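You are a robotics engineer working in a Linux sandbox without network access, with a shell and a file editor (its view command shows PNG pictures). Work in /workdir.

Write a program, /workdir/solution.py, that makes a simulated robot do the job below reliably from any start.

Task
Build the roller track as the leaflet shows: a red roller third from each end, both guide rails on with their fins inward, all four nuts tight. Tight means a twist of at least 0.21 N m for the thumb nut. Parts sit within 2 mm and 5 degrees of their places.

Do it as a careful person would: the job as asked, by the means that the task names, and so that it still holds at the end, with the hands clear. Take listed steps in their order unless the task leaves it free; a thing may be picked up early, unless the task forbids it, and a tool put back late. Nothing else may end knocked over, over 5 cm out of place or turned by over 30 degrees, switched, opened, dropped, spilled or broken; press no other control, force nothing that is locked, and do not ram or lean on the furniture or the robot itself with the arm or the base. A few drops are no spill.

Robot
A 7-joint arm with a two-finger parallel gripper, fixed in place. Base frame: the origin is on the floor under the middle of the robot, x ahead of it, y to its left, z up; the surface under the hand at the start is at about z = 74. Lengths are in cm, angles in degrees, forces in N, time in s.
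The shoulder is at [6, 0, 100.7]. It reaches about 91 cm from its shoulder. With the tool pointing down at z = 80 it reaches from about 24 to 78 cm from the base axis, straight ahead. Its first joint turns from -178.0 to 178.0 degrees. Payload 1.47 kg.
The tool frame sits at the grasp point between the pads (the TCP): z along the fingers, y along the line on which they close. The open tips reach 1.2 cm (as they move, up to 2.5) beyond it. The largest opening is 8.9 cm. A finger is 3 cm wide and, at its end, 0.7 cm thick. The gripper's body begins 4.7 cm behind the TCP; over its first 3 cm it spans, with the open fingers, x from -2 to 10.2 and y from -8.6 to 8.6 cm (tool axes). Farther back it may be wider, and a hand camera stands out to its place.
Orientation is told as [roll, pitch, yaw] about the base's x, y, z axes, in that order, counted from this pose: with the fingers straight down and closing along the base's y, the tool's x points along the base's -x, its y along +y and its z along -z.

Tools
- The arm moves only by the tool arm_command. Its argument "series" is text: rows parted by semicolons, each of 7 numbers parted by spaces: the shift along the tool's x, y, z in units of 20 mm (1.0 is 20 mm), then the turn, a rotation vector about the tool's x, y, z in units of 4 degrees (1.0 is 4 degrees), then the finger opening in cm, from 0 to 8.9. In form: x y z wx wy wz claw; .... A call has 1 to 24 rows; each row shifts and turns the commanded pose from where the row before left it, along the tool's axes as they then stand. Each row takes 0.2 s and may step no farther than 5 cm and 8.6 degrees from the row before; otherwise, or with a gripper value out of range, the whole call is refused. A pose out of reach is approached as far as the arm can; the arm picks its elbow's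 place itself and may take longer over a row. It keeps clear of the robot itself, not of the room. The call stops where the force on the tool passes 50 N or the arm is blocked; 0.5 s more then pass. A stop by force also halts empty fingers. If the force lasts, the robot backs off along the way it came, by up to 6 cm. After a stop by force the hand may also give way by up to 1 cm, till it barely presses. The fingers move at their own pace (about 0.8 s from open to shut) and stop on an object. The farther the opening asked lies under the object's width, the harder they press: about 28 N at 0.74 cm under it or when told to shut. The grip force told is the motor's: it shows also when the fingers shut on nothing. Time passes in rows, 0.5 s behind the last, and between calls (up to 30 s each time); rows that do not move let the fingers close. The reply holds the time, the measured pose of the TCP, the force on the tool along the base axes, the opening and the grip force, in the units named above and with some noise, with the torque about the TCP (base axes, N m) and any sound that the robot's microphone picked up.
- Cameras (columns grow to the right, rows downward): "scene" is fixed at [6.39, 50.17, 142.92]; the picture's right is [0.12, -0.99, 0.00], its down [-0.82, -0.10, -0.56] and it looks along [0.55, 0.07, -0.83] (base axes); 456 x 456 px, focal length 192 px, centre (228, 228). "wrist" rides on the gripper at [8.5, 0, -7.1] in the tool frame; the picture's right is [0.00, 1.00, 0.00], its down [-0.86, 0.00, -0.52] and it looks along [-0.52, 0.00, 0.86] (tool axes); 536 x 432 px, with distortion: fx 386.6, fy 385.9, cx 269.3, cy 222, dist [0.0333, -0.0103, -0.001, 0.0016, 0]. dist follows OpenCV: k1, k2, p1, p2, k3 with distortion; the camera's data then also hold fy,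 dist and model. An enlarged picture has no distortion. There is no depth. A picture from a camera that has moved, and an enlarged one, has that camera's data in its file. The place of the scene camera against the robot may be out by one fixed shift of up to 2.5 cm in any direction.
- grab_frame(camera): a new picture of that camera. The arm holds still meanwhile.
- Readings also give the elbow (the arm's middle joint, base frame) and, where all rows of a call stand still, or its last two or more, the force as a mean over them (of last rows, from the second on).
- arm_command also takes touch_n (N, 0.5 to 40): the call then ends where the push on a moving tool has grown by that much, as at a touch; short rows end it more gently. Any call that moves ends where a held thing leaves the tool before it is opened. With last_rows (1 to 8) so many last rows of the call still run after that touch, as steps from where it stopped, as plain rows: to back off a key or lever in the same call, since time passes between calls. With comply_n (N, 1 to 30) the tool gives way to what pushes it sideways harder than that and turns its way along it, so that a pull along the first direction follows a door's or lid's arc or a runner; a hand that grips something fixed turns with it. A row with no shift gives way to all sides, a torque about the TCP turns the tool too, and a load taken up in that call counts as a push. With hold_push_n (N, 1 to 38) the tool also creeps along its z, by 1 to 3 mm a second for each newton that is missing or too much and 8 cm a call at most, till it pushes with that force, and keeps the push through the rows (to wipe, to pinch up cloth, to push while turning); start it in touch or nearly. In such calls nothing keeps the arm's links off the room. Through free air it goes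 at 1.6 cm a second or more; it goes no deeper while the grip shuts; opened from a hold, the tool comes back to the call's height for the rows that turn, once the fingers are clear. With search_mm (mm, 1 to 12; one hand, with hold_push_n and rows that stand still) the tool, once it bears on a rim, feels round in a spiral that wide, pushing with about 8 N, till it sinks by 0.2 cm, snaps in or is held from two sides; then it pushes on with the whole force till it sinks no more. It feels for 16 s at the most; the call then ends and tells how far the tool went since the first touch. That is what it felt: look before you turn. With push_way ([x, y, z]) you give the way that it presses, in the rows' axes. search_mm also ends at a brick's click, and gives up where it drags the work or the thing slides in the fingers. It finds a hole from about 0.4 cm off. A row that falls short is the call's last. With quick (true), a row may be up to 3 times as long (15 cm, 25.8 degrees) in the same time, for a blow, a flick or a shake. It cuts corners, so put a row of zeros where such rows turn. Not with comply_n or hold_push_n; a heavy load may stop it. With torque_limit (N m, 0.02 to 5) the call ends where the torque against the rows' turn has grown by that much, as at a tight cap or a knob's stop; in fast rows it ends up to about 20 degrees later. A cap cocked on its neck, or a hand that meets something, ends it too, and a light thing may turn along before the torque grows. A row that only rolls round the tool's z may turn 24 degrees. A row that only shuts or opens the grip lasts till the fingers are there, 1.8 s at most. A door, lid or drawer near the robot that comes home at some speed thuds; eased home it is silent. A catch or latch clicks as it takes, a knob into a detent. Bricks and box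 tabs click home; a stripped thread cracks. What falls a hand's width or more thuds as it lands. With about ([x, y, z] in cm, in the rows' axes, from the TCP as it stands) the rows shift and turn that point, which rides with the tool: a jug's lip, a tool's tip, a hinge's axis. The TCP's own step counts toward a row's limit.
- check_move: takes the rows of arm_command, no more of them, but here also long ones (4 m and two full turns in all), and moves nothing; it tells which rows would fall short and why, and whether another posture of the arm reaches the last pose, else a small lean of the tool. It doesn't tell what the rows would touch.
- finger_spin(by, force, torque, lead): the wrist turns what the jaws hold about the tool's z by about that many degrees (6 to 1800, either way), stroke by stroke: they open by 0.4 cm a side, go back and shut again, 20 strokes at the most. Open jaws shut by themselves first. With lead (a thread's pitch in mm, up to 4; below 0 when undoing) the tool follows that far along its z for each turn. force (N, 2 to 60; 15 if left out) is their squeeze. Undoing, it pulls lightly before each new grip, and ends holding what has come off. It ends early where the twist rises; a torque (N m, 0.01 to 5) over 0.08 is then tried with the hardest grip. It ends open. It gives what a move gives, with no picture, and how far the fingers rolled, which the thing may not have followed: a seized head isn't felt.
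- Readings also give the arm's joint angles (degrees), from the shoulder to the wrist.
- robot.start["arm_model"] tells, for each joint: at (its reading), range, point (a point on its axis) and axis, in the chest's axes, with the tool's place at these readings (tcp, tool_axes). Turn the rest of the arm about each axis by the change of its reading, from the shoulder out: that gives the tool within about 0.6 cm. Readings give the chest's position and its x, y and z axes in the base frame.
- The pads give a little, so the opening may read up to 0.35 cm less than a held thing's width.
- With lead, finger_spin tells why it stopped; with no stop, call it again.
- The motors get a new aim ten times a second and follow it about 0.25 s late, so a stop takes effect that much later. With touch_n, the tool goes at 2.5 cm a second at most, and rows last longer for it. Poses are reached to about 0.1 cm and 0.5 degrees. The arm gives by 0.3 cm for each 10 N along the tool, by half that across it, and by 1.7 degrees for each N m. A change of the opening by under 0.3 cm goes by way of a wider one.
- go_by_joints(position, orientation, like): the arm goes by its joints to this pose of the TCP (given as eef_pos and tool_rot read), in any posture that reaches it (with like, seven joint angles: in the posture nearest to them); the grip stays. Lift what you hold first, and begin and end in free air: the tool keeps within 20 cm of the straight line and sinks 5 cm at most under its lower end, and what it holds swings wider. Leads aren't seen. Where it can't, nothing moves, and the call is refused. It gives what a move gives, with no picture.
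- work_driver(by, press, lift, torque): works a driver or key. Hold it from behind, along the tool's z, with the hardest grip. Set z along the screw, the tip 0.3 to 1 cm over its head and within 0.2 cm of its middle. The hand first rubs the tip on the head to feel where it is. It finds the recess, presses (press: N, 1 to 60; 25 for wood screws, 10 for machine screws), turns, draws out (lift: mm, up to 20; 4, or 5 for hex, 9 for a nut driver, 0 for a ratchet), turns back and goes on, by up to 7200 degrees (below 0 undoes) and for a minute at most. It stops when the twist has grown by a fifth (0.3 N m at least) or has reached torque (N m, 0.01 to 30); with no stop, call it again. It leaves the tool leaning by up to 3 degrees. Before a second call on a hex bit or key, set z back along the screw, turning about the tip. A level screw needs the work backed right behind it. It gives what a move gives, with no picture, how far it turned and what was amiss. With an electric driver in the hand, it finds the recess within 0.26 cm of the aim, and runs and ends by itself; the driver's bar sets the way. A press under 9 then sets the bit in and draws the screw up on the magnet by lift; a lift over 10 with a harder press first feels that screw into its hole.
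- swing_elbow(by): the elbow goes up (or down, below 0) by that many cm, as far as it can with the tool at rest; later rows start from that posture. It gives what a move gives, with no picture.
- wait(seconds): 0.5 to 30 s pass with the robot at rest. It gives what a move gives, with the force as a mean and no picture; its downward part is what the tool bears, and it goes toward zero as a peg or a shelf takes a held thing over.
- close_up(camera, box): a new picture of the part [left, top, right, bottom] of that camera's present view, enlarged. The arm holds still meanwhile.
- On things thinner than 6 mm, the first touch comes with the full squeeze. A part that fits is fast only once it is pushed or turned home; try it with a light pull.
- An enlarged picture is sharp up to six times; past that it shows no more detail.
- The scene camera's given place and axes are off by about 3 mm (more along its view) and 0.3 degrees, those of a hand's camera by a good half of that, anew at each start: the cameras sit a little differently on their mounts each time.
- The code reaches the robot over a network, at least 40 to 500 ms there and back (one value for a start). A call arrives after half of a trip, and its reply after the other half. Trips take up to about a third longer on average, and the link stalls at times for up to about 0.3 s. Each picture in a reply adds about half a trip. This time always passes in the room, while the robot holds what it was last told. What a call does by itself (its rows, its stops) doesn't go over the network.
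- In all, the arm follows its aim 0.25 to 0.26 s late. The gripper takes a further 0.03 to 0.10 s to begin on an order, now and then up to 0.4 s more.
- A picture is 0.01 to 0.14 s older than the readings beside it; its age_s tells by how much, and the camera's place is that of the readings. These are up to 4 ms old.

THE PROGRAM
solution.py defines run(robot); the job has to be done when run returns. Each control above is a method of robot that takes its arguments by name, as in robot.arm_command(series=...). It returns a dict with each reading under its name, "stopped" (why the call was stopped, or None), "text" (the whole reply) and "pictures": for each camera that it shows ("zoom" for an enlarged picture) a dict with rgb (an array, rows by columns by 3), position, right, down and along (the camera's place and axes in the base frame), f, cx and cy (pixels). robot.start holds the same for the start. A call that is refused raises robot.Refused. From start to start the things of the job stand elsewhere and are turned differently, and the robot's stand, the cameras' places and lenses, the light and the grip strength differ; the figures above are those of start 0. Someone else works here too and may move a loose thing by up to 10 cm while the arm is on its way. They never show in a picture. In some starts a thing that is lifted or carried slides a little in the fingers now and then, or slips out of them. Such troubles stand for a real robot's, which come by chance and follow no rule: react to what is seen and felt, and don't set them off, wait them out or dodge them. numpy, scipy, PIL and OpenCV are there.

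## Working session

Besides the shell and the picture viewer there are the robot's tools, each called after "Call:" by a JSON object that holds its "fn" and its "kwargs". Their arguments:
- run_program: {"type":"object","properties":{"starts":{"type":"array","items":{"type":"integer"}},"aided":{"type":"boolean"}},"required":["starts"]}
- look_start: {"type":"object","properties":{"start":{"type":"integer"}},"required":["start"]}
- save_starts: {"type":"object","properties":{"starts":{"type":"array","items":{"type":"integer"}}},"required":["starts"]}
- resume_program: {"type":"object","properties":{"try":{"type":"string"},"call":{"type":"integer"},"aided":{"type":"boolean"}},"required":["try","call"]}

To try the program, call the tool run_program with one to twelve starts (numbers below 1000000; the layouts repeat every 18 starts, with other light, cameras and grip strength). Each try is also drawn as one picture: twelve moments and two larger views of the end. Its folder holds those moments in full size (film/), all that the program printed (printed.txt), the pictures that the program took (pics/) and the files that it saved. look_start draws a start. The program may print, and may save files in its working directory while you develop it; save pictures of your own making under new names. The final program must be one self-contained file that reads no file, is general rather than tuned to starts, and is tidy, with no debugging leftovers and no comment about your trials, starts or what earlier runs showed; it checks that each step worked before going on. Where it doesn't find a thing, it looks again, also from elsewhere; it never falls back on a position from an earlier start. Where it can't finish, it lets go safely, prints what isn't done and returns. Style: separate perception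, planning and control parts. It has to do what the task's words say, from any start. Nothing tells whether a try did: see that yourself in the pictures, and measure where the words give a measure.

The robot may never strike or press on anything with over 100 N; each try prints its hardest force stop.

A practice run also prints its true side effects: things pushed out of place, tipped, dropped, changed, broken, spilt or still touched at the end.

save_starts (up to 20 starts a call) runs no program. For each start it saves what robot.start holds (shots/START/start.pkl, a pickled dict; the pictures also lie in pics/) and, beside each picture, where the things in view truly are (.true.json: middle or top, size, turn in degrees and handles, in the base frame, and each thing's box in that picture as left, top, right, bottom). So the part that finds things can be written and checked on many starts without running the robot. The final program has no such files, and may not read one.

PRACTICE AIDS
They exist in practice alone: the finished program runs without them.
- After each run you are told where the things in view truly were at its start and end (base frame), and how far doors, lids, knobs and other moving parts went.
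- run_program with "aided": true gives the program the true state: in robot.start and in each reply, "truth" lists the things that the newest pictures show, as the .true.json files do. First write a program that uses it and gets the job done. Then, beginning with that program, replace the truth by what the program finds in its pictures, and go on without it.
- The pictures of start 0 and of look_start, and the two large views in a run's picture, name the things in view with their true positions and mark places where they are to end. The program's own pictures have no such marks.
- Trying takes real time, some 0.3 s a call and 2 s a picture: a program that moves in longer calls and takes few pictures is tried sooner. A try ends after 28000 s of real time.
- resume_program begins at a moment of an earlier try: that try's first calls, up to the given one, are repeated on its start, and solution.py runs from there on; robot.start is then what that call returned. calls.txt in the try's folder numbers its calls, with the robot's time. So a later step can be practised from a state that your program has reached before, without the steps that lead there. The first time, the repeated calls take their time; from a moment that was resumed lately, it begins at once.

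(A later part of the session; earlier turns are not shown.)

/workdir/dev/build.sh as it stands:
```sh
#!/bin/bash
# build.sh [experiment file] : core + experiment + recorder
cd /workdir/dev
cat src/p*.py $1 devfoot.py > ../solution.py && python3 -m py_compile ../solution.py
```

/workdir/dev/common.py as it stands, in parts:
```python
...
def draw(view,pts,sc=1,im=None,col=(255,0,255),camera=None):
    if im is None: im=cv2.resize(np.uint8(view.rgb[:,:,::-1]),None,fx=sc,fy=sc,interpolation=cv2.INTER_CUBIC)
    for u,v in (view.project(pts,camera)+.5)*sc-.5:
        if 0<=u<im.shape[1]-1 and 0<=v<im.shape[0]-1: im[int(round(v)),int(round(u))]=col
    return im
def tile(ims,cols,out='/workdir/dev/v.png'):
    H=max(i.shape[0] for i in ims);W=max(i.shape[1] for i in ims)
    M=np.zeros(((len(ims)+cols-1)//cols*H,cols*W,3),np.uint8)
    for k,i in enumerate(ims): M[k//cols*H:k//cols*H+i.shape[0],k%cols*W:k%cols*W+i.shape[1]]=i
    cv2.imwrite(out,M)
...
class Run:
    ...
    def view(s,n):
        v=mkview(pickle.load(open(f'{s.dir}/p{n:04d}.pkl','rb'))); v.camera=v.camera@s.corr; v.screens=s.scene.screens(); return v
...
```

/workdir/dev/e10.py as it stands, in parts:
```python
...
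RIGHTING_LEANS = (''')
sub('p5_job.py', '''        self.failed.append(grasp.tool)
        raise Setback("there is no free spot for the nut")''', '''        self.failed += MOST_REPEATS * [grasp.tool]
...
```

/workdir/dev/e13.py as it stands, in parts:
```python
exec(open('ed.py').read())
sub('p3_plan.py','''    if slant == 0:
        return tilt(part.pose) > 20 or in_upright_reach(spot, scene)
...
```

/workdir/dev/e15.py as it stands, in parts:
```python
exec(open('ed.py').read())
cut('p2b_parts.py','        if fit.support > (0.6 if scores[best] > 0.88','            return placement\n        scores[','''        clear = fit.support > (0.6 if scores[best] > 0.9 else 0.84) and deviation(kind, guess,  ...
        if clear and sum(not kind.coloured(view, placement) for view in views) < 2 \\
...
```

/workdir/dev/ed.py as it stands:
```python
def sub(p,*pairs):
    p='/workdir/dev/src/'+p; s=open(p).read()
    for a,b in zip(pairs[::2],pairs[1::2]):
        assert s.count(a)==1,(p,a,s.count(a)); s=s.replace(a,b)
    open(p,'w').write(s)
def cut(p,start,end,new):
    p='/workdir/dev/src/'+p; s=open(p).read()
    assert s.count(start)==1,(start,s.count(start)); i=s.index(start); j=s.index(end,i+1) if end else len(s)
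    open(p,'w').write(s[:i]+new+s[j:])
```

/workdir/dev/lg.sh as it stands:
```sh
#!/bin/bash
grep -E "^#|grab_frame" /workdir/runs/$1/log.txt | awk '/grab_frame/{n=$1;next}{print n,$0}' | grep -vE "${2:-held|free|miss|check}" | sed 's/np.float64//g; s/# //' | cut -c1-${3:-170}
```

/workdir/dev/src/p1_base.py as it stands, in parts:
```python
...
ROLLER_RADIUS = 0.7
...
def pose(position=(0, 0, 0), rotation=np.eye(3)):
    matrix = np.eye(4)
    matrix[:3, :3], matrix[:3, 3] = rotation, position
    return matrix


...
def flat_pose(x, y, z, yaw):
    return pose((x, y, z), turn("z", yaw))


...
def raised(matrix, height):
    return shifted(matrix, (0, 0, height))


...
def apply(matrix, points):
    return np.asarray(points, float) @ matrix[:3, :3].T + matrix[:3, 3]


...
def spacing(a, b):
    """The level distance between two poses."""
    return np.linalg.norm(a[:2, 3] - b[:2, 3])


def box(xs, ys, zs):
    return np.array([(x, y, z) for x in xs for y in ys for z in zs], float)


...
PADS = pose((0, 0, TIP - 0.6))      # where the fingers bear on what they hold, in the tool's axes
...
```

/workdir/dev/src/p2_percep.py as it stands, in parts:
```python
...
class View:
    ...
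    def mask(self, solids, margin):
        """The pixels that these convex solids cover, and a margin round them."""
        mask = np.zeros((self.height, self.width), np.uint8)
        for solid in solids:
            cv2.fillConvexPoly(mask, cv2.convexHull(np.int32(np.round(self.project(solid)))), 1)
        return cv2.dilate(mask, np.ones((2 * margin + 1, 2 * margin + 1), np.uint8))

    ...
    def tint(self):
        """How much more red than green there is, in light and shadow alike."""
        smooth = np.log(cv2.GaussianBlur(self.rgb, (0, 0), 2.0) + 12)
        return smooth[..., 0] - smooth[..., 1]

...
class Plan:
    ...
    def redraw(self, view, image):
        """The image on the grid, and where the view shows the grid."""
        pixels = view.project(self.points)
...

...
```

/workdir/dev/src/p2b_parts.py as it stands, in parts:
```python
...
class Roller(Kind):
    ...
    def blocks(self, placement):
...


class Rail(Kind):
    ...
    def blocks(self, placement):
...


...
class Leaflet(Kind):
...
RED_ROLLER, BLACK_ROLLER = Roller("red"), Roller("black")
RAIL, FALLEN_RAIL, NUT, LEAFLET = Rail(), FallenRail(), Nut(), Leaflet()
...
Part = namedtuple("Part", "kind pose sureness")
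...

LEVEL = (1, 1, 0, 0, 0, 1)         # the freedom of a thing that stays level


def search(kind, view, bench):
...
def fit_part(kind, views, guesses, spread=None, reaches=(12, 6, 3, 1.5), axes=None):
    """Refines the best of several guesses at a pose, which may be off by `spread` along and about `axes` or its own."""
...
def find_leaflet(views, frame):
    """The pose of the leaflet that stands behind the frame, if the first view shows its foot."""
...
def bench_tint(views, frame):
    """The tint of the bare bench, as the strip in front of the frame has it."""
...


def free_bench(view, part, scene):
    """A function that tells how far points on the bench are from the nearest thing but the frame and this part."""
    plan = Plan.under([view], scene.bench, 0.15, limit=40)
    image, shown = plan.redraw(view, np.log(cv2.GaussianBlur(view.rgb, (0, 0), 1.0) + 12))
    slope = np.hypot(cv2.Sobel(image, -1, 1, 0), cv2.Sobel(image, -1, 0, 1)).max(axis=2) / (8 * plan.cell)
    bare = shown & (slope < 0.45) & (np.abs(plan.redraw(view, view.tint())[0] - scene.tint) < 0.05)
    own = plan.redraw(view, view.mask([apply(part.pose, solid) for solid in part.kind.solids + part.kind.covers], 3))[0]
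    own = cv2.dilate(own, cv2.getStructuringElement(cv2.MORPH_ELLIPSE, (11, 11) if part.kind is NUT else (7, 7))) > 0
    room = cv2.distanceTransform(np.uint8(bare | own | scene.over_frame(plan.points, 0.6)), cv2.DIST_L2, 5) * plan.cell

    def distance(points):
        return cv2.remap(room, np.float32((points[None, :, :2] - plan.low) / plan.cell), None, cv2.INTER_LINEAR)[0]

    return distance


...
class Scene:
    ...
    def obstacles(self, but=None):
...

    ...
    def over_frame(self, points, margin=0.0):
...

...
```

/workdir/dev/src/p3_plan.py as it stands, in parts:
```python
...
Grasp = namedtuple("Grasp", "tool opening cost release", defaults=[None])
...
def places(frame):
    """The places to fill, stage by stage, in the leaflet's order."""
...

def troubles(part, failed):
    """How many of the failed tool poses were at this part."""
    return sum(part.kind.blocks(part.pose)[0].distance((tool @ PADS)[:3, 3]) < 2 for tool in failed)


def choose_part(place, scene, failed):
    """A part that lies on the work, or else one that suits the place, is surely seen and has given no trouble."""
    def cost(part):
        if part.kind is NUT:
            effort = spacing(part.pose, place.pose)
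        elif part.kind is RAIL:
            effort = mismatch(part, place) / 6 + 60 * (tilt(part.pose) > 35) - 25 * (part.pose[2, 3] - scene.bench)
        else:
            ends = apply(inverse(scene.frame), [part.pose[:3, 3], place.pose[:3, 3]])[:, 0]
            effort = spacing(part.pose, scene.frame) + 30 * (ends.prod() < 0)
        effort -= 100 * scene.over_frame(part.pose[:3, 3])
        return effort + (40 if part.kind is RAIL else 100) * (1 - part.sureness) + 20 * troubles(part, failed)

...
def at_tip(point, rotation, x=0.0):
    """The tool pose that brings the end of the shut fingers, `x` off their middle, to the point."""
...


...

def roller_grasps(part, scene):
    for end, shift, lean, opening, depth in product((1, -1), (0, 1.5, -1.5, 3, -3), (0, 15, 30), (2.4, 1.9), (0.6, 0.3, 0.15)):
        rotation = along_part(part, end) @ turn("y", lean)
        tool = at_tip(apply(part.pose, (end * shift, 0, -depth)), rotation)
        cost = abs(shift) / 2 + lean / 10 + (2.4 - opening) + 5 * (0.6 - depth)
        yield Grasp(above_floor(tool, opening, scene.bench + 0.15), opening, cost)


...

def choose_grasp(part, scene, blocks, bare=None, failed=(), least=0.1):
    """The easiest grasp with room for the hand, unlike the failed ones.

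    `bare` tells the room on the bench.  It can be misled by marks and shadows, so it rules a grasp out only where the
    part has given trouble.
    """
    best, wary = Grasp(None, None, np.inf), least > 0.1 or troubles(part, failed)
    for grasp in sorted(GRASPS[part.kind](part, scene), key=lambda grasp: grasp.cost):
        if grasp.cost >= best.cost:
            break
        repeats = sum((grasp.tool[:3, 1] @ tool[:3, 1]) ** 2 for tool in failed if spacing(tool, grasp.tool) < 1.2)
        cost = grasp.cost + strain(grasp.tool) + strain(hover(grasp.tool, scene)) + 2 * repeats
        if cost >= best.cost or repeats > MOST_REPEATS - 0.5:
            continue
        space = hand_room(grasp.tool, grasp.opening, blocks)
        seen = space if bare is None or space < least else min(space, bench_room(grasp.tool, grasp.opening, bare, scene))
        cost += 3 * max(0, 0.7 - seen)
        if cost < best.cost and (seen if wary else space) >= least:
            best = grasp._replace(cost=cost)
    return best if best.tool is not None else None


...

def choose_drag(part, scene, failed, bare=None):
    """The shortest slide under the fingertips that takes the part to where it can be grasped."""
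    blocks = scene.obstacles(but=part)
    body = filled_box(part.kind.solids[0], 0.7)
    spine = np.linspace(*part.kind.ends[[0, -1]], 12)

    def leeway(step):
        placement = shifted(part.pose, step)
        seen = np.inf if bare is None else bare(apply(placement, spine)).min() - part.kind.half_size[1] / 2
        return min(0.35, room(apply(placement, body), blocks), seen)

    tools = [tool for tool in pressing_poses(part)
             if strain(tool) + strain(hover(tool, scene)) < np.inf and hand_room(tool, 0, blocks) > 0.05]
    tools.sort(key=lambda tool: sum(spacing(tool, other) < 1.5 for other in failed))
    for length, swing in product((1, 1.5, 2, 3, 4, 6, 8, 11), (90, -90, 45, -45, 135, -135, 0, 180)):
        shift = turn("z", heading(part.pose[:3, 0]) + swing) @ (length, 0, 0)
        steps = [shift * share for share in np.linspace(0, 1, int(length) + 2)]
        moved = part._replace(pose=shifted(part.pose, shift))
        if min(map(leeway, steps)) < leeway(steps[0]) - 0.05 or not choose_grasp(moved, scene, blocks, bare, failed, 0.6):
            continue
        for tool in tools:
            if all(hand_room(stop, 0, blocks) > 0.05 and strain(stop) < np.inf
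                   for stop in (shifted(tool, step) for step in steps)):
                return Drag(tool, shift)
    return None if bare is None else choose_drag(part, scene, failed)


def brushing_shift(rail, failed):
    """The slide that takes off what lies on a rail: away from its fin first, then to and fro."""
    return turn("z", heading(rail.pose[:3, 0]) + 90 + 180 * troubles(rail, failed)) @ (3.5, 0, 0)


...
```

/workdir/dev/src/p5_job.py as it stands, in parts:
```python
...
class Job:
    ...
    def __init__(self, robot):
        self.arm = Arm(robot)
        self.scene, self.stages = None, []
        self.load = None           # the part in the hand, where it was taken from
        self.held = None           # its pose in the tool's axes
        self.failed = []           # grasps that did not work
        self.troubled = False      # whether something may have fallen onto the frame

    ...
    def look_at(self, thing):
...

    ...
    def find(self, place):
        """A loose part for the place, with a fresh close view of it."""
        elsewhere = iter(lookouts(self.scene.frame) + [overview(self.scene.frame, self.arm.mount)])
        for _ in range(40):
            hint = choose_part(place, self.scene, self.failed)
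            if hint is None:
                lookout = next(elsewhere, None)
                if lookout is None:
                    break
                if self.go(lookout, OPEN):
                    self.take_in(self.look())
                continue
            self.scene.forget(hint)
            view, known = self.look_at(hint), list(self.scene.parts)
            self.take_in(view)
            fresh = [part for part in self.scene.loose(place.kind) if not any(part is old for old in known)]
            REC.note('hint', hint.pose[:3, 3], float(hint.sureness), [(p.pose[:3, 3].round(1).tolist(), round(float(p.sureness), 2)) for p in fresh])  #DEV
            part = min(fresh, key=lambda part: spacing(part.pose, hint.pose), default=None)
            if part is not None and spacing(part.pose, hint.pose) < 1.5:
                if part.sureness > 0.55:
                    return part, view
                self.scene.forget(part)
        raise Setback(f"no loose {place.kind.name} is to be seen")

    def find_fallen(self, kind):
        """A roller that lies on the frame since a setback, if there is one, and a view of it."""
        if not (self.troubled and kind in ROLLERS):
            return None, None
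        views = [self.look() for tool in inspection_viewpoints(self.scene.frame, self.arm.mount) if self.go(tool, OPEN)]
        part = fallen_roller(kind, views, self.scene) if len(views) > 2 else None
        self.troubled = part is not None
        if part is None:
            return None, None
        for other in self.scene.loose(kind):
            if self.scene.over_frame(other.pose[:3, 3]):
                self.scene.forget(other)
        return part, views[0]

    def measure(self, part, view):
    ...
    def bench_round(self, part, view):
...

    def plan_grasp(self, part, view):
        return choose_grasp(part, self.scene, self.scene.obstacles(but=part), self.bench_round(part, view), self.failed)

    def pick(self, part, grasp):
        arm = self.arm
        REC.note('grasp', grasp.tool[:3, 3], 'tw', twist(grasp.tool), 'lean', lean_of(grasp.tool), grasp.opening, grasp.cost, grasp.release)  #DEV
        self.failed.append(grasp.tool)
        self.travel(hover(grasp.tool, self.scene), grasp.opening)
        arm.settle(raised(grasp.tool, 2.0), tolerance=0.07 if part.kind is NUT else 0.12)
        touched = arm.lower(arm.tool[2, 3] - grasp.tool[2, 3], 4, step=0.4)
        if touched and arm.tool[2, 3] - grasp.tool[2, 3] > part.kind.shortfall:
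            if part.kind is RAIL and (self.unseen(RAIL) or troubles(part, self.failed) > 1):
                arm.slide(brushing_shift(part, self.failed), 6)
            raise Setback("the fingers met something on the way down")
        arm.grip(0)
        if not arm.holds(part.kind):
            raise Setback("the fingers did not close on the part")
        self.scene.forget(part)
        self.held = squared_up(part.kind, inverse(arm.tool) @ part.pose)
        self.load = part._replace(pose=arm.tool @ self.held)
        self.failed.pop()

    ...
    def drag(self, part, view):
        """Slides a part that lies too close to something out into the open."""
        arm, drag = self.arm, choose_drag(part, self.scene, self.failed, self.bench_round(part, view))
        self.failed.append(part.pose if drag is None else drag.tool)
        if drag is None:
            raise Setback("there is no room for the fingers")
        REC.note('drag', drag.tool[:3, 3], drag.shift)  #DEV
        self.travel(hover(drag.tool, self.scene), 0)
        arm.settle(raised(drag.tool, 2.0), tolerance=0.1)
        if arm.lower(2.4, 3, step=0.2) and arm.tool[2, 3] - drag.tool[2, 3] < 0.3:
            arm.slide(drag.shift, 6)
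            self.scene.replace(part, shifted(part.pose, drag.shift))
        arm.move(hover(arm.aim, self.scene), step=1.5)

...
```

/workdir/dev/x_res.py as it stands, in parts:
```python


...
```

Call:
{"fn": "resume_program", "kwargs": {"try": "030_start120", "call": 190}}

```text
start 120: the program ran to its end; ended at 3726 s after 1260 calls; force stops 0; side effects: none; picture: runs/031_start120/film.png
truly, at the start (base frame, cm): roller middle [18.2, 50.7, 75.6], turned -34.0 degrees; roller middle [20.9, 48.8, 75.6], turned -34.0 degrees; brake roller middle [29.1, 43.2, 75.6], turned -34.0 degrees; roller middle [23.7, 46.9, 75.6], turned -34.0 degrees; roller middle [26.4, 45.1, 75.6], turned -34.0 degrees; roller middle [61.3, 14.0, 75.6], turned -54.0 degrees; roller middle [63.2, 11.4, 75.6], turned -54.0 degrees; brake roller middle [59.4, 16.7, 75.6], turned -54.0 degrees; roller middle [65.2, 8.7, 75.6], turned -54.0 degrees; roller middle [67.1, 6.0, 75.6], turned -54.0 degrees; guide rail middle [53.4, 38.8, 75.1], turned -42.0 degrees; guide rail middle [53.2, 50.4, 75.1], turned 134.0 degrees; thumb nut middle [37.1, 56.7, 74.7], turned -91.0 degrees; thumb nut middle [32.0, 65.3, 74.7], turned -123.0 degrees; thumb nut middle [72.5, 19.4, 74.7], turned 96.0 degrees; thumb nut middle [65.3, -6.0, 74.7], turned -2.0 degrees
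truly, at the end (base frame, cm): roller middle [38.6, 52.5, 74.7], turned 134.0 degrees; roller middle [39.4, 38.1, 76.8], turned -45.0 degrees; brake roller middle [41.2, 36.2, 76.8], turned -45.0 degrees; roller middle [43.1, 34.5, 76.8], turned -45.0 degrees; roller middle [37.6, 40.0, 76.8], turned -45.0 degrees; guide rail middle [53.4, 38.8, 75.1], turned -42.0 degrees; guide rail middle [53.7, 50.9, 75.1], turned 131.0 degrees; thumb nut middle [37.1, 56.7, 74.7], turned -91.0 degrees; thumb nut middle [32.0, 65.3, 74.7], turned -123.0 degrees; roller rest middle [21.9, 48.5, 74.9], turned -36.0 degrees; leaflet middle [63.4, 66.5, 87.3], turned -44.0 degrees
black roller in slot 1: there is no room for the fingers
black roller in slot 1: there is no room for the fingers
black roller in slot 10: could not get hold of the part
black roller in slot 10: could not get hold of the part
black roller in slot 10: could not get hold of the part
black roller in slot 10: could not get hold of the part
black roller in slot 10: could not get hold of the part
black roller in slot 10: could not get hold of the part
black roller in slot 10: could not get hold of the part
black roller in slot 10: could not get hold of the part
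Stopped: gave up on the black roller in slot 10
Not done: black roller in slot 10, near guide rail, far guide rail, near left nut, near right nut, far left nut, far right nut.
```

```bash
cd /workdir/dev; ./lg.sh 031_start120 | head -90 | cut -c1-190
```

```text
6 leaflet [56.826, 59.772, 74.022] [('black roller', [31.1, 18.3, 75.6], 0.58), ('rail', [53.7, 39.2, 74.0], 0.74), ('rail', [53.0, 50.3, 74.0], 0.81), ('nut', [37.1, 56.
6 ===== black roller in slot 1 0
14 outlined [-17.178, -2.377, 0.624] 89.652 0.174 score 0.9974951 sup 0.713 dev 0.11 [True, True, True, True]
14 drag [31.989, 42.215, 77.846] [-0.702, 0.712, 0.0]
28 outlined [-17.57, -2.261, 0.637] 89.792 0.162 score 1.0026069 sup 0.802 dev 0.197 [True, True, True, True]
28 SETBACK there is no room for the fingers
28 ===== black roller in slot 1 1
38 outlined [-17.572, -2.271, 0.63] 89.803 0.106 score 1.0481176 sup 0.802 dev 0.191 [True, True, True, True]
38 drag [31.787, 42.57, 77.852] [-0.704, 0.71, 0.0]
52 outlined [-18.13, -2.127, 0.586] 90.22 0.069 score 0.91837126 sup 0.827 dev 0.312 [True, True, True, True]
52 SETBACK there is no room for the fingers
52 ===== black roller in slot 1 2
64 outlined [-18.143, -2.149, 0.588] 90.236 0.066 score 0.92117065 sup 0.789 dev 0.289 [True, True, True, True]
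64 drag [31.471, 43.06, 77.81] [-0.709, 0.705, 0.0]
78 outlined [-18.714, -1.777, 0.582] 90.863 0.073 score 0.82299685 sup 0.836 dev 0.235 [True, True, True, True]
78 outlined [-17.677, -1.044, 0.675] 90.644 0.855 score 0.8165189 sup 0.603 dev 0.2 [True, True, True, True]
78 outlined [-16.431, -0.75, 2.251] 119.13 17.846 score 0.74891925 sup 0.3 dev 0.325 [False, False, True, True]
78 outlined [-8.321, 0.458, 3.982] 93.915 1.539 score 0.69708234 sup 0.299 dev 0.138 [True, True, True, True]
78 covering [0.26, 0.0, 3.9] 0.0 -5.5
80 hint [31.084, 18.261, 75.622] 0.582 []
82 hint [66.953, 6.231, 75.622] 1.0 [([67.0, 6.2, 75.6], 0.95)]
84 refit [67.003, 6.232, 75.641] tilt 0.577 dev 0.076 sup 0.951
84 grasp [67.001, 6.231, 77.522] tw 30.26 lean 0.0 2.4 0.057 None
92 height 0.02 [[-5.581, -0.037, 0.02], [5.719, -0.004, 0.02]]
100 ===== black roller in slot 10 0
104 hint [30.762, 43.766, 74.61] 1.0 [([31.3, 43.7, 74.8], 0.82)]
104 refit [31.357, 43.729, 74.821] tilt 4.327 dev 1.227 sup 0.807
109 refit [31.359, 43.704, 74.707] tilt 0.061 dev 0.92 sup 0.845
109 drag [31.359, 43.704, 77.907] [-0.716, 0.698, 0.0]
116 hint [30.643, 44.402, 74.707] 0.821 [([31.0, 44.1, 75.6], 0.78)]
118 refit [31.075, 44.145, 74.745] tilt 1.494 dev 1.024 sup 0.801
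123 refit [31.076, 44.146, 74.701] tilt 0.018 dev 0.923 sup 0.801
123 drag [31.076, 44.146, 77.901] [4.169, 4.315, 0.0]
132 hint [35.245, 48.461, 74.701] 0.781 [([35.1, 48.4, 75.6], 0.84)]
134 refit [35.162, 48.414, 74.596] tilt 0.802 dev 1.104 sup 0.972
139 refit [35.174, 48.437, 74.694] tilt 0.007 dev 0.928 sup 0.922
139 drag [35.174, 48.437, 77.894] [-0.72, 0.694, 0.0]
146 hint [35.174, 48.437, 74.694] 0.842 [([37.6, 49.7, 75.6], 0.92)]
148 hint [37.641, 49.724, 75.622] 0.923 [([38.1, 50.1, 75.6], 0.91)]
150 refit [37.811, 49.801, 74.58] tilt 0.428 dev 1.084 sup 0.997
155 refit [37.821, 49.82, 74.679] tilt 0.027 dev 0.945 sup 0.999
155 drag [37.821, 49.821, 77.879] [-0.69, 0.724, 0.0]
163 hint [37.131, 50.544, 74.679] 0.914 [([37.4, 50.3, 75.6], 0.92)]
165 refit [37.546, 50.337, 74.567] tilt 1.162 dev 1.169 sup 1.0
170 refit [37.564, 50.355, 74.7] tilt 0.053 dev 0.927 sup 0.985
170 drag [37.565, 50.355, 77.9] [-0.689, 0.725, 0.0]
178 hint [36.875, 51.079, 74.7] 0.917 [([37.1, 50.9, 75.6], 0.88)]
180 refit [37.226, 50.847, 74.589] tilt 0.648 dev 1.097 sup 0.975
185 refit [37.245, 50.87, 74.699] tilt 0.036 dev 0.926 sup 0.964
185 drag [37.246, 50.87, 77.899] [-0.689, 0.724, 0.0]
193 hint [36.556, 51.594, 74.699] 0.876 [([36.8, 51.4, 75.6], 0.96)]
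195 refit [36.904, 51.412, 74.594] tilt 1.071 dev 1.134 sup 0.992
200 refit [36.917, 51.418, 74.708] tilt 0.047 dev 0.918 sup 0.976
200 drag [36.917, 51.418, 77.908] [-0.691, 0.723, 0.0]
208 hint [36.226, 52.141, 74.708] 0.959 [([36.5, 51.8, 75.6], 0.9)]
210 refit [36.567, 51.873, 74.718] tilt 0.269 dev 0.93 sup 0.986
215 refit [36.569, 51.87, 74.675] tilt 0.015 dev 0.948 sup 0.962
215 drag [36.569, 51.87, 77.875] [0.691, -0.723, 0.0]
223 hint [37.26, 51.147, 74.675] 0.897 [([36.9, 51.5, 75.6], 0.9)]
225 refit [37.027, 51.55, 74.636] tilt 0.495 dev 1.034 sup 0.986
230 refit [37.03, 51.55, 74.69] tilt 0.029 dev 0.935 sup 0.981
230 drag [37.031, 51.551, 77.89] [-0.693, 0.721, 0.0]
230 SETBACK could not get hold of the part
230 ===== black roller in slot 10 1
246 outlined [-10.872, 0.08, 3.936] 93.424 1.291 score 0.7075751 sup 0.348 dev 0.346 [True, True, True, True]
246 outlined [-8.291, 0.433, 3.97] 93.697 1.88 score 0.6930278 sup 0.322 dev 0.166 [True, True, True, True]
246 outlined [2.96, 0.055, 4.001] 90.066 0.17 score 0.68351495 sup 0.627 dev 0.16 [True, True, True, True]
246 outlined [5.474, 0.071, 3.967] 90.616 0.688 score 0.6592735 sup 0.633 dev 0.159 [True, False, False, True]
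246 covering [-20.54, 8.0, 0.7] 0.0 -1.5
248 hint [36.337, 52.271, 74.69] 0.897 [([36.6, 52.0, 75.6], 0.89)]
250 refit [36.712, 51.998, 74.699] tilt 0.05 dev 0.928 sup 0.972
255 refit [36.708, 51.992, 74.712] tilt 0.023 dev 0.912 sup 0.96
255 drag [36.708, 51.992, 77.912] [0.693, -0.721, 0.0]
263 hint [37.401, 51.27, 74.712] 0.891 [([37.4, 51.9, 75.6], 0.9)]
265 refit [37.1, 51.628, 74.627] tilt 0.191 dev 1.014 sup 1.0
270 refit [37.108, 51.633, 74.715] tilt 0.028 dev 0.91 sup 0.991
270 drag [37.108, 51.633, 77.915] [-0.693, 0.721, 0.0]
279 hint [36.415, 52.354, 74.715] 0.904 [([36.7, 52.2, 75.6], 0.88)]
281 refit [36.819, 52.195, 74.6] tilt 1.196 dev 1.139 sup 0.963
286 refit [36.81, 52.206, 74.713] tilt 0.021 dev 0.911 sup 0.951
286 drag [36.81, 52.207, 77.913] [0.693, -0.721, 0.0]
294 hint [37.503, 51.486, 74.713] 0.876 [([37.2, 51.8, 75.6], 0.9)]
296 refit [37.249, 51.834, 74.644] tilt 0.004 dev 0.978 sup 1.0
301 refit [37.272, 51.87, 74.709] tilt 0.042 dev 0.917 sup 0.992
301 drag [37.273, 51.87, 77.909] [-0.693, 0.721, 0.0]
309 hint [36.579, 52.59, 74.709] 0.897 [([36.8, 52.2, 75.6], 0.88)]
311 refit [36.926, 52.253, 74.642] tilt 0.725 dev 1.051 sup 0.964
316 refit [36.929, 52.257, 74.7] tilt 0.019 dev 0.923 sup 0.957
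316 drag [36.929, 52.257, 77.9] [0.692, -0.722, 0.0]
323 hint [37.621, 51.535, 74.7] 0.883 [([37.2, 51.9, 75.6], 0.91)]
```

View /workdir/runs/031_start120/film.png

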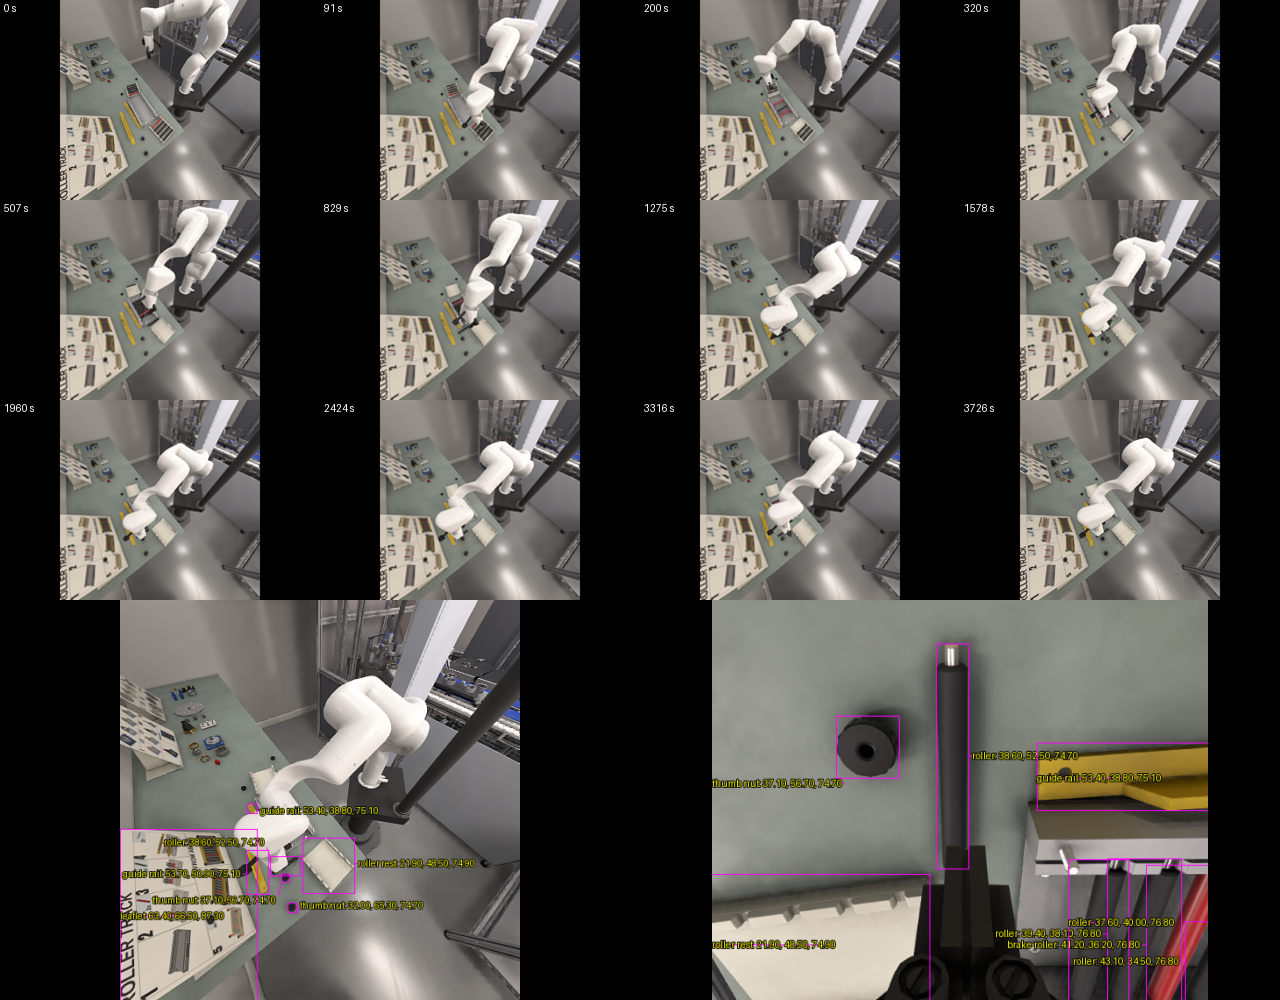

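```bash
cd /workdir/dev; cat > t38.py <<'E'
exec(open('common.py').read())
R=Run('031_start120'); sc=R.scene
views=[R.view(n) for n in (2,4,6)]
sc.leaflet=find_leaflet(views,R.frame); sc.tint=bench_tint(views,R.frame)
P=[p for s in places(R.frame) for p in s]; sc.filled=P[:9]
ims=[]
for n,xy in ((248,(36.708,51.992)),(146,(37.82,49.82)),(148,(37.82,49.82)),(116,(31.076,44.146))):
    v=R.view(n); part=Part(BLACK_ROLLER,flat_pose(*xy,sc.bench+.7,45),1.0)
    p,f=fit_part(BLACK_ROLLER,[v],[part.pose],np.multiply(BLACK_ROLLER.spread,LEVEL)); part=part._replace(pose=p); print(n,p[:3,3],f.support)
    bare=free_bench(v,part,sc)
    for x in (-3,0,3): print('  ',bare(apply(p,box((x,),np.arange(-3,3.1,.5),(0,)))).round(1))
    pts=apply(p,box(np.arange(-9,9,.15),np.arange(-5,5,.15),(-.7,))); b=bare(pts[:30000])
    ims.append(draw(v,pts[b<0.01],1))
    g=choose_grasp(part,sc,sc.obstacles(),bare); print('  ',g and g.cost)
tile(ims,2)
E
python3 t38.py
```

```text
248 [36.69260221 51.97466187 74.72179094] 0.9716312056737588
   [1.4 0.9 0.5 0.1 0.6 1.  1.5 2.  1.7 1.7 1.7 1.8 2. ]
   [1.3 0.8 0.3 0.  0.5 1.  1.5 2.  2.4 2.3 2.2 2.1 2. ]
   [1.4 0.9 0.4 0.  0.5 1.  1.5 1.1 0.7 0.2 0.  0.  0. ]
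   2.115075463208562
146 [37.83407831 49.80566751 74.7217908 ] 1.0
   [1.4 0.9 0.4 0.1 0.5 1.  1.5 1.7 1.4 1.3 1.3 1.2 1.2]
   [1.6 1.6 1.8 1.8 1.9 2.1 2.4 2.7 3.1 3.6 3.8 3.5 3.3]
   [0.  0.1 0.5 0.  0.5 1.  1.5 2.  2.4 2.  1.6 1.2 0.8]
   3.464249812294172
148 [37.81681181 49.83251087 74.72179078] 1.0
   [1.4 0.9 0.4 0.  0.5 1.  1.5 1.9 1.7 1.4 1.3 1.2 1.2]
   [1.4 1.  0.6 0.5 0.8 1.2 1.7 2.2 2.6 3.1 3.6 3.5 3.3]
   [0.  0.1 0.4 0.1 0.5 1.  1.5 2.  2.5 2.3 1.8 1.3 0.9]
   3.604144451213006
116 [31.07144318 44.12742834 74.72179097] 0.7928571428571428
   [1.3 0.8 0.3 0.1 0.5 1.  1.4 0.9 0.4 0.  0.  0.  0. ]
   [1.2 0.7 0.2 0.  0.5 1.  1.4 0.9 0.4 0.  0.  0.  0. ]
   [1.2 0.7 0.2 0.1 0.6 1.  1.4 0.9 0.4 0.  0.  0.  0. ]
   2.1127949262485797
```

View /workdir/dev/v.png

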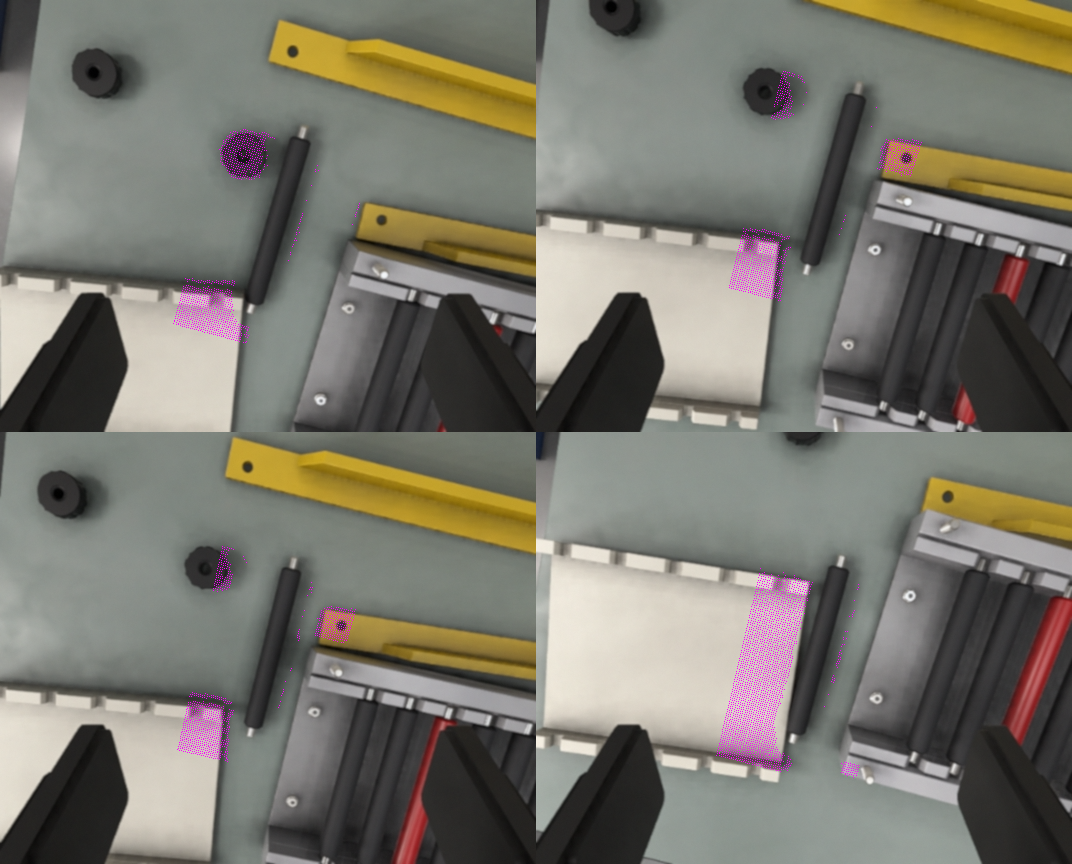

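```bash
cd /workdir/dev; cat > e16.py <<'E'
exec(open('ed.py').read())
cut('p2b_parts.py','    bare = shown & (slope < 0.45)','    def distance(points):','''    own = plan.redraw(view, view.mask([apply(part.pose, solid) for solid in part.kind.solids + part.kind.covers], 3))[0]
    apart = cv2.distanceTransform(np.uint8(own == 0), cv2.DIST_L2, 5) * plan.cell
    even = (slope < 0.45) | (apart < SHADOW_WIDTH)
    bare = shown & even & (np.abs(plan.redraw(view, view.tint())[0] - scene.tint) < 0.05)
    bare |= (apart < (0.8 if part.kind is NUT else 0.5)) | scene.over_frame(plan.points, 0.6)
    room = cv2.distanceTransform(np.uint8(bare), cv2.DIST_L2, 5) * plan.cell

''')
sub('p2b_parts.py','''LEVEL = (1, 1, 0, 0, 0, 1)         # the freedom of a thing that stays level
''','''LEVEL = (1, 1, 0, 0, 0, 1)         # the freedom of a thing that stays level
SHADOW_WIDTH = 1.3                 # round a part that lies on the bench
''')
sub('p3_plan.py','''def roller_grasps(part, scene):
''','''def roller_grasps(part, scene):
    lying = raised(part.pose, max(0, scene.bench + ROLLER_RADIUS - part.pose[2, 3]))
''','''        tool = at_tip(apply(part.pose, (end * shift, 0, -depth)), rotation)
''','''        tool = at_tip(apply(lying, (end * shift, 0, -depth)), rotation)
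''','''def choose_grasp(part, scene, blocks, bare=None, failed=(), least=0.1):
    """The easiest grasp with room for the hand, unlike the failed ones.

    `bare` tells the room on the bench.  It can be misled by marks and shadows, so it rules a grasp out only where the
    part has given trouble.
    """
    best, wary = Grasp(None, None, np.inf), least > 0.1 or troubles(part, failed)
''','''def choose_grasp(part, scene, blocks, bare=None, failed=(), wary=False, least=0.1):
    """The easiest grasp with room for the hand, unlike the failed ones.

    `bare` tells the room on the bench.  It can be misled by marks and shadows, so it rules a grasp out only if `wary`.
    """
    best = Grasp(None, None, np.inf)
''','''def choose_drag(part, scene, failed, bare=None):
    """The shortest slide under the fingertips that takes the part to where it can be grasped."""
''','''def choose_drag(part, scene, failed, earlier, bare=None):
    """The shortest slide under the fingertips that takes the part to where it can be grasped, unlike earlier ones."""
''','sum(spacing(tool, other) < 1.5 for other in failed))','sum(spacing(tool, other) < 1.5 for other in earlier))',
'''        if min(map(leeway, steps)) < leeway(steps[0]) - 0.05 or not choose_grasp(moved, scene, blocks, bare, failed, 0.6):
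''','''        if length < len(earlier) or min(map(leeway, steps)) < leeway(steps[0]) - 0.05 \\
                or not choose_grasp(moved, scene, blocks, bare, failed, wary=True, least=0.6):
''','else choose_drag(part, scene, failed)','else choose_drag(part, scene, failed, earlier)',
'''def troubles(part, failed):
    """How many of the failed tool poses were at this part."""
    return sum(part.kind.blocks(part.pose)[0].distance((tool @ PADS)[:3, 3]) < 2 for tool in failed)
''','''def tries_at(part, tools):
    """Those of the tool poses that were at this part."""
    return [tool for tool in tools if part.kind.blocks(part.pose)[0].distance((tool @ PADS)[:3, 3]) < 2]
''','20 * troubles(part, failed)','20 * len(tries_at(part, failed))','180 * troubles(rail, failed)','180 * len(tries_at(rail, failed))')
sub('p5_job.py','''        self.failed = []           # grasps that did not work
''','''        self.failed = []           # tool poses of grasps that did not work
        self.drags = []            # tool poses at which parts were to be dragged
''','choose_part(place, self.scene, self.failed)','choose_part(place, self.scene, self.failed + self.drags)',
'''        return choose_grasp(part, self.scene, self.scene.obstacles(but=part), self.bench_round(part, view), self.failed)
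''','''        """After a grasp that did not work, the next needs visible room, or else the part is dragged first."""
        wary = len(tries_at(part, self.failed)) > len(tries_at(part, self.drags))
        return choose_grasp(part, self.scene, self.scene.obstacles(but=part), self.bench_round(part, view), self.failed, wary)
''','troubles(part, self.failed) > 1','len(tries_at(part, self.failed)) > 1',
'''        arm, drag = self.arm, choose_drag(part, self.scene, self.failed, self.bench_round(part, view))
        self.failed.append(part.pose if drag is None else drag.tool)
''','''        arm = self.arm
        drag = choose_drag(part, self.scene, self.failed, tries_at(part, self.drags), self.bench_round(part, view))
        self.drags.append(part.pose if drag is None else drag.tool)
''','''        return part, views[0]
''','''        return part, views[0] if self.scene.over_frame(part.pose[:3, 3]) else self.look_at(part)
''')
E
python3 e16.py; grep -n "troubles" src/*.py; python3 t38.py
```

```text
248 [36.69260221 51.97466187 74.72179094] 0.9716312056737588
   [1.9 2.3 2.7 3.1 3.5 3.3 3.  2.7 2.4 2.1 2.  1.9 2. ]
   [1.7 2.1 2.6 3.  3.5 3.6 3.2 2.9 2.6 2.3 2.2 2.1 2. ]
   [2.  2.5 3.  3.4 3.  2.5 2.  1.5 1.1 0.6 0.2 0.  0. ]
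   0.015075558575993988
146 [37.83407831 49.80566751 74.7217908 ] 1.0
   [4.6 4.6 4.5 4.  3.6 3.2 2.8 2.3 1.9 1.6 1.3 1.2 1.2]
   [1.6 1.6 1.8 2.  2.4 2.8 3.2 3.6 4.  4.1 3.8 3.5 3.3]
   [0.  0.1 0.6 1.1 1.6 2.  2.5 2.9 2.4 2.  1.6 1.2 0.8]
   2.573532955143765
148 [37.81681181 49.83251087 74.72179078] 1.0
   [4.5 4.6 4.5 4.  3.6 3.2 2.7 2.3 1.9 1.6 1.3 1.2 1.2]
   [1.6 1.6 1.8 2.  2.4 2.8 3.2 3.6 4.  4.1 3.8 3.5 3.3]
   [0.  0.1 0.6 1.  1.5 2.  2.5 3.  2.8 2.3 1.8 1.3 0.9]
   2.6824358721228507
116 [31.07144318 44.12742834 74.72179097] 0.7928571428571428
   [4.1 3.9 3.4 2.9 2.4 1.9 1.4 0.9 0.4 0.  0.  0.  0. ]
   [4.4 3.9 3.4 2.9 2.5 2.  1.5 1.  0.5 0.  0.  0.  0. ]
   [4.4 3.9 3.4 2.9 2.4 1.9 1.4 0.9 0.4 0.  0.  0.  0. ]
   2.1127949262485797
```

View /workdir/dev/v.png

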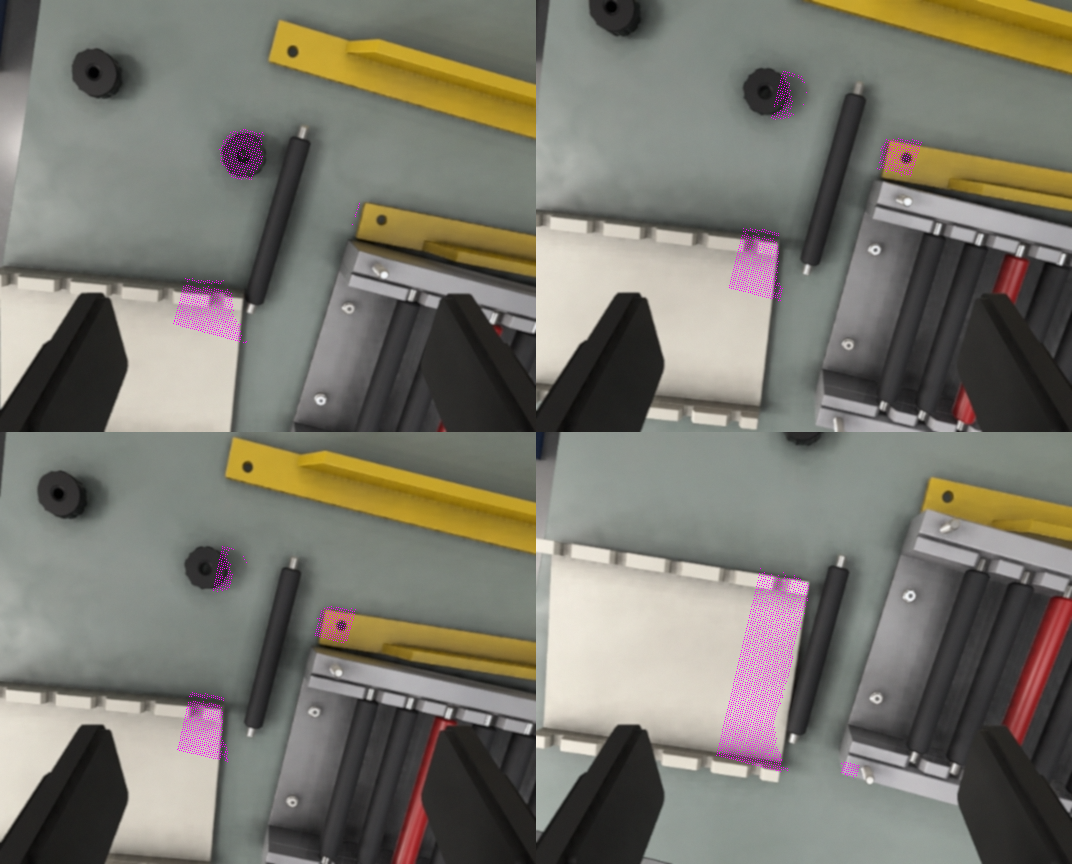

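```bash
cd /workdir/dev; ./build.sh x_res.py
```

```text
(no output)
```

Call:
{"fn": "resume_program", "kwargs": {"try": "030_start120", "call": 190}}

```text
start 120: the program ran to its end; ended at 535 s after 59 calls; force stops 0; side effects: none; picture: runs/032_start120/film.png
truly, at the start (base frame, cm): roller middle [18.2, 50.7, 75.6], turned -34.0 degrees; roller middle [20.9, 48.8, 75.6], turned -34.0 degrees; brake roller middle [29.1, 43.2, 75.6], turned -34.0 degrees; roller middle [23.7, 46.9, 75.6], turned -34.0 degrees; roller middle [26.4, 45.1, 75.6], turned -34.0 degrees; roller middle [61.3, 14.0, 75.6], turned -54.0 degrees; roller middle [63.2, 11.4, 75.6], turned -54.0 degrees; brake roller middle [59.4, 16.7, 75.6], turned -54.0 degrees; roller middle [65.2, 8.7, 75.6], turned -54.0 degrees; roller middle [67.1, 6.0, 75.6], turned -54.0 degrees; guide rail middle [53.4, 38.8, 75.1], turned -42.0 degrees; guide rail middle [53.2, 50.4, 75.1], turned 134.0 degrees; thumb nut middle [37.1, 56.7, 74.7], turned -91.0 degrees; thumb nut middle [32.0, 65.3, 74.7], turned -123.0 degrees; thumb nut middle [72.5, 19.4, 74.7], turned 96.0 degrees; thumb nut middle [65.3, -6.0, 74.7], turned -2.0 degrees
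truly, at the end (base frame, cm): roller middle [37.6, 40.0, 76.8], turned 135.0 degrees; roller middle [39.4, 38.2, 76.8], turned -45.0 degrees; brake roller middle [41.2, 36.2, 76.8], turned -45.0 degrees; roller middle [43.1, 34.5, 76.8], turned -45.0 degrees; roller middle [45.0, 32.6, 76.8], turned -45.0 degrees; roller middle [46.8, 30.8, 76.8], turned -45.0 degrees; roller middle [48.6, 28.9, 76.8], turned -45.0 degrees; brake roller middle [50.4, 27.2, 76.8], turned -45.0 degrees; roller middle [52.2, 25.3, 76.8], turned -45.0 degrees; roller middle [54.1, 23.4, 76.8], turned -45.0 degrees; guide rail middle [53.4, 38.8, 75.1], turned -42.0 degrees; guide rail middle [53.2, 50.4, 75.1], turned 134.0 degrees; thumb nut middle [37.1, 56.7, 74.7], turned -91.0 degrees; thumb nut middle [32.0, 65.3, 74.7], turned -123.0 degrees; thumb nut middle [72.5, 19.4, 74.7], turned 96.0 degrees; roller rest middle [63.0, 11.6, 74.9], turned -54.0 degrees
Not done: near guide rail, far guide rail, near left nut, near right nut, far left nut, far right nut.
```

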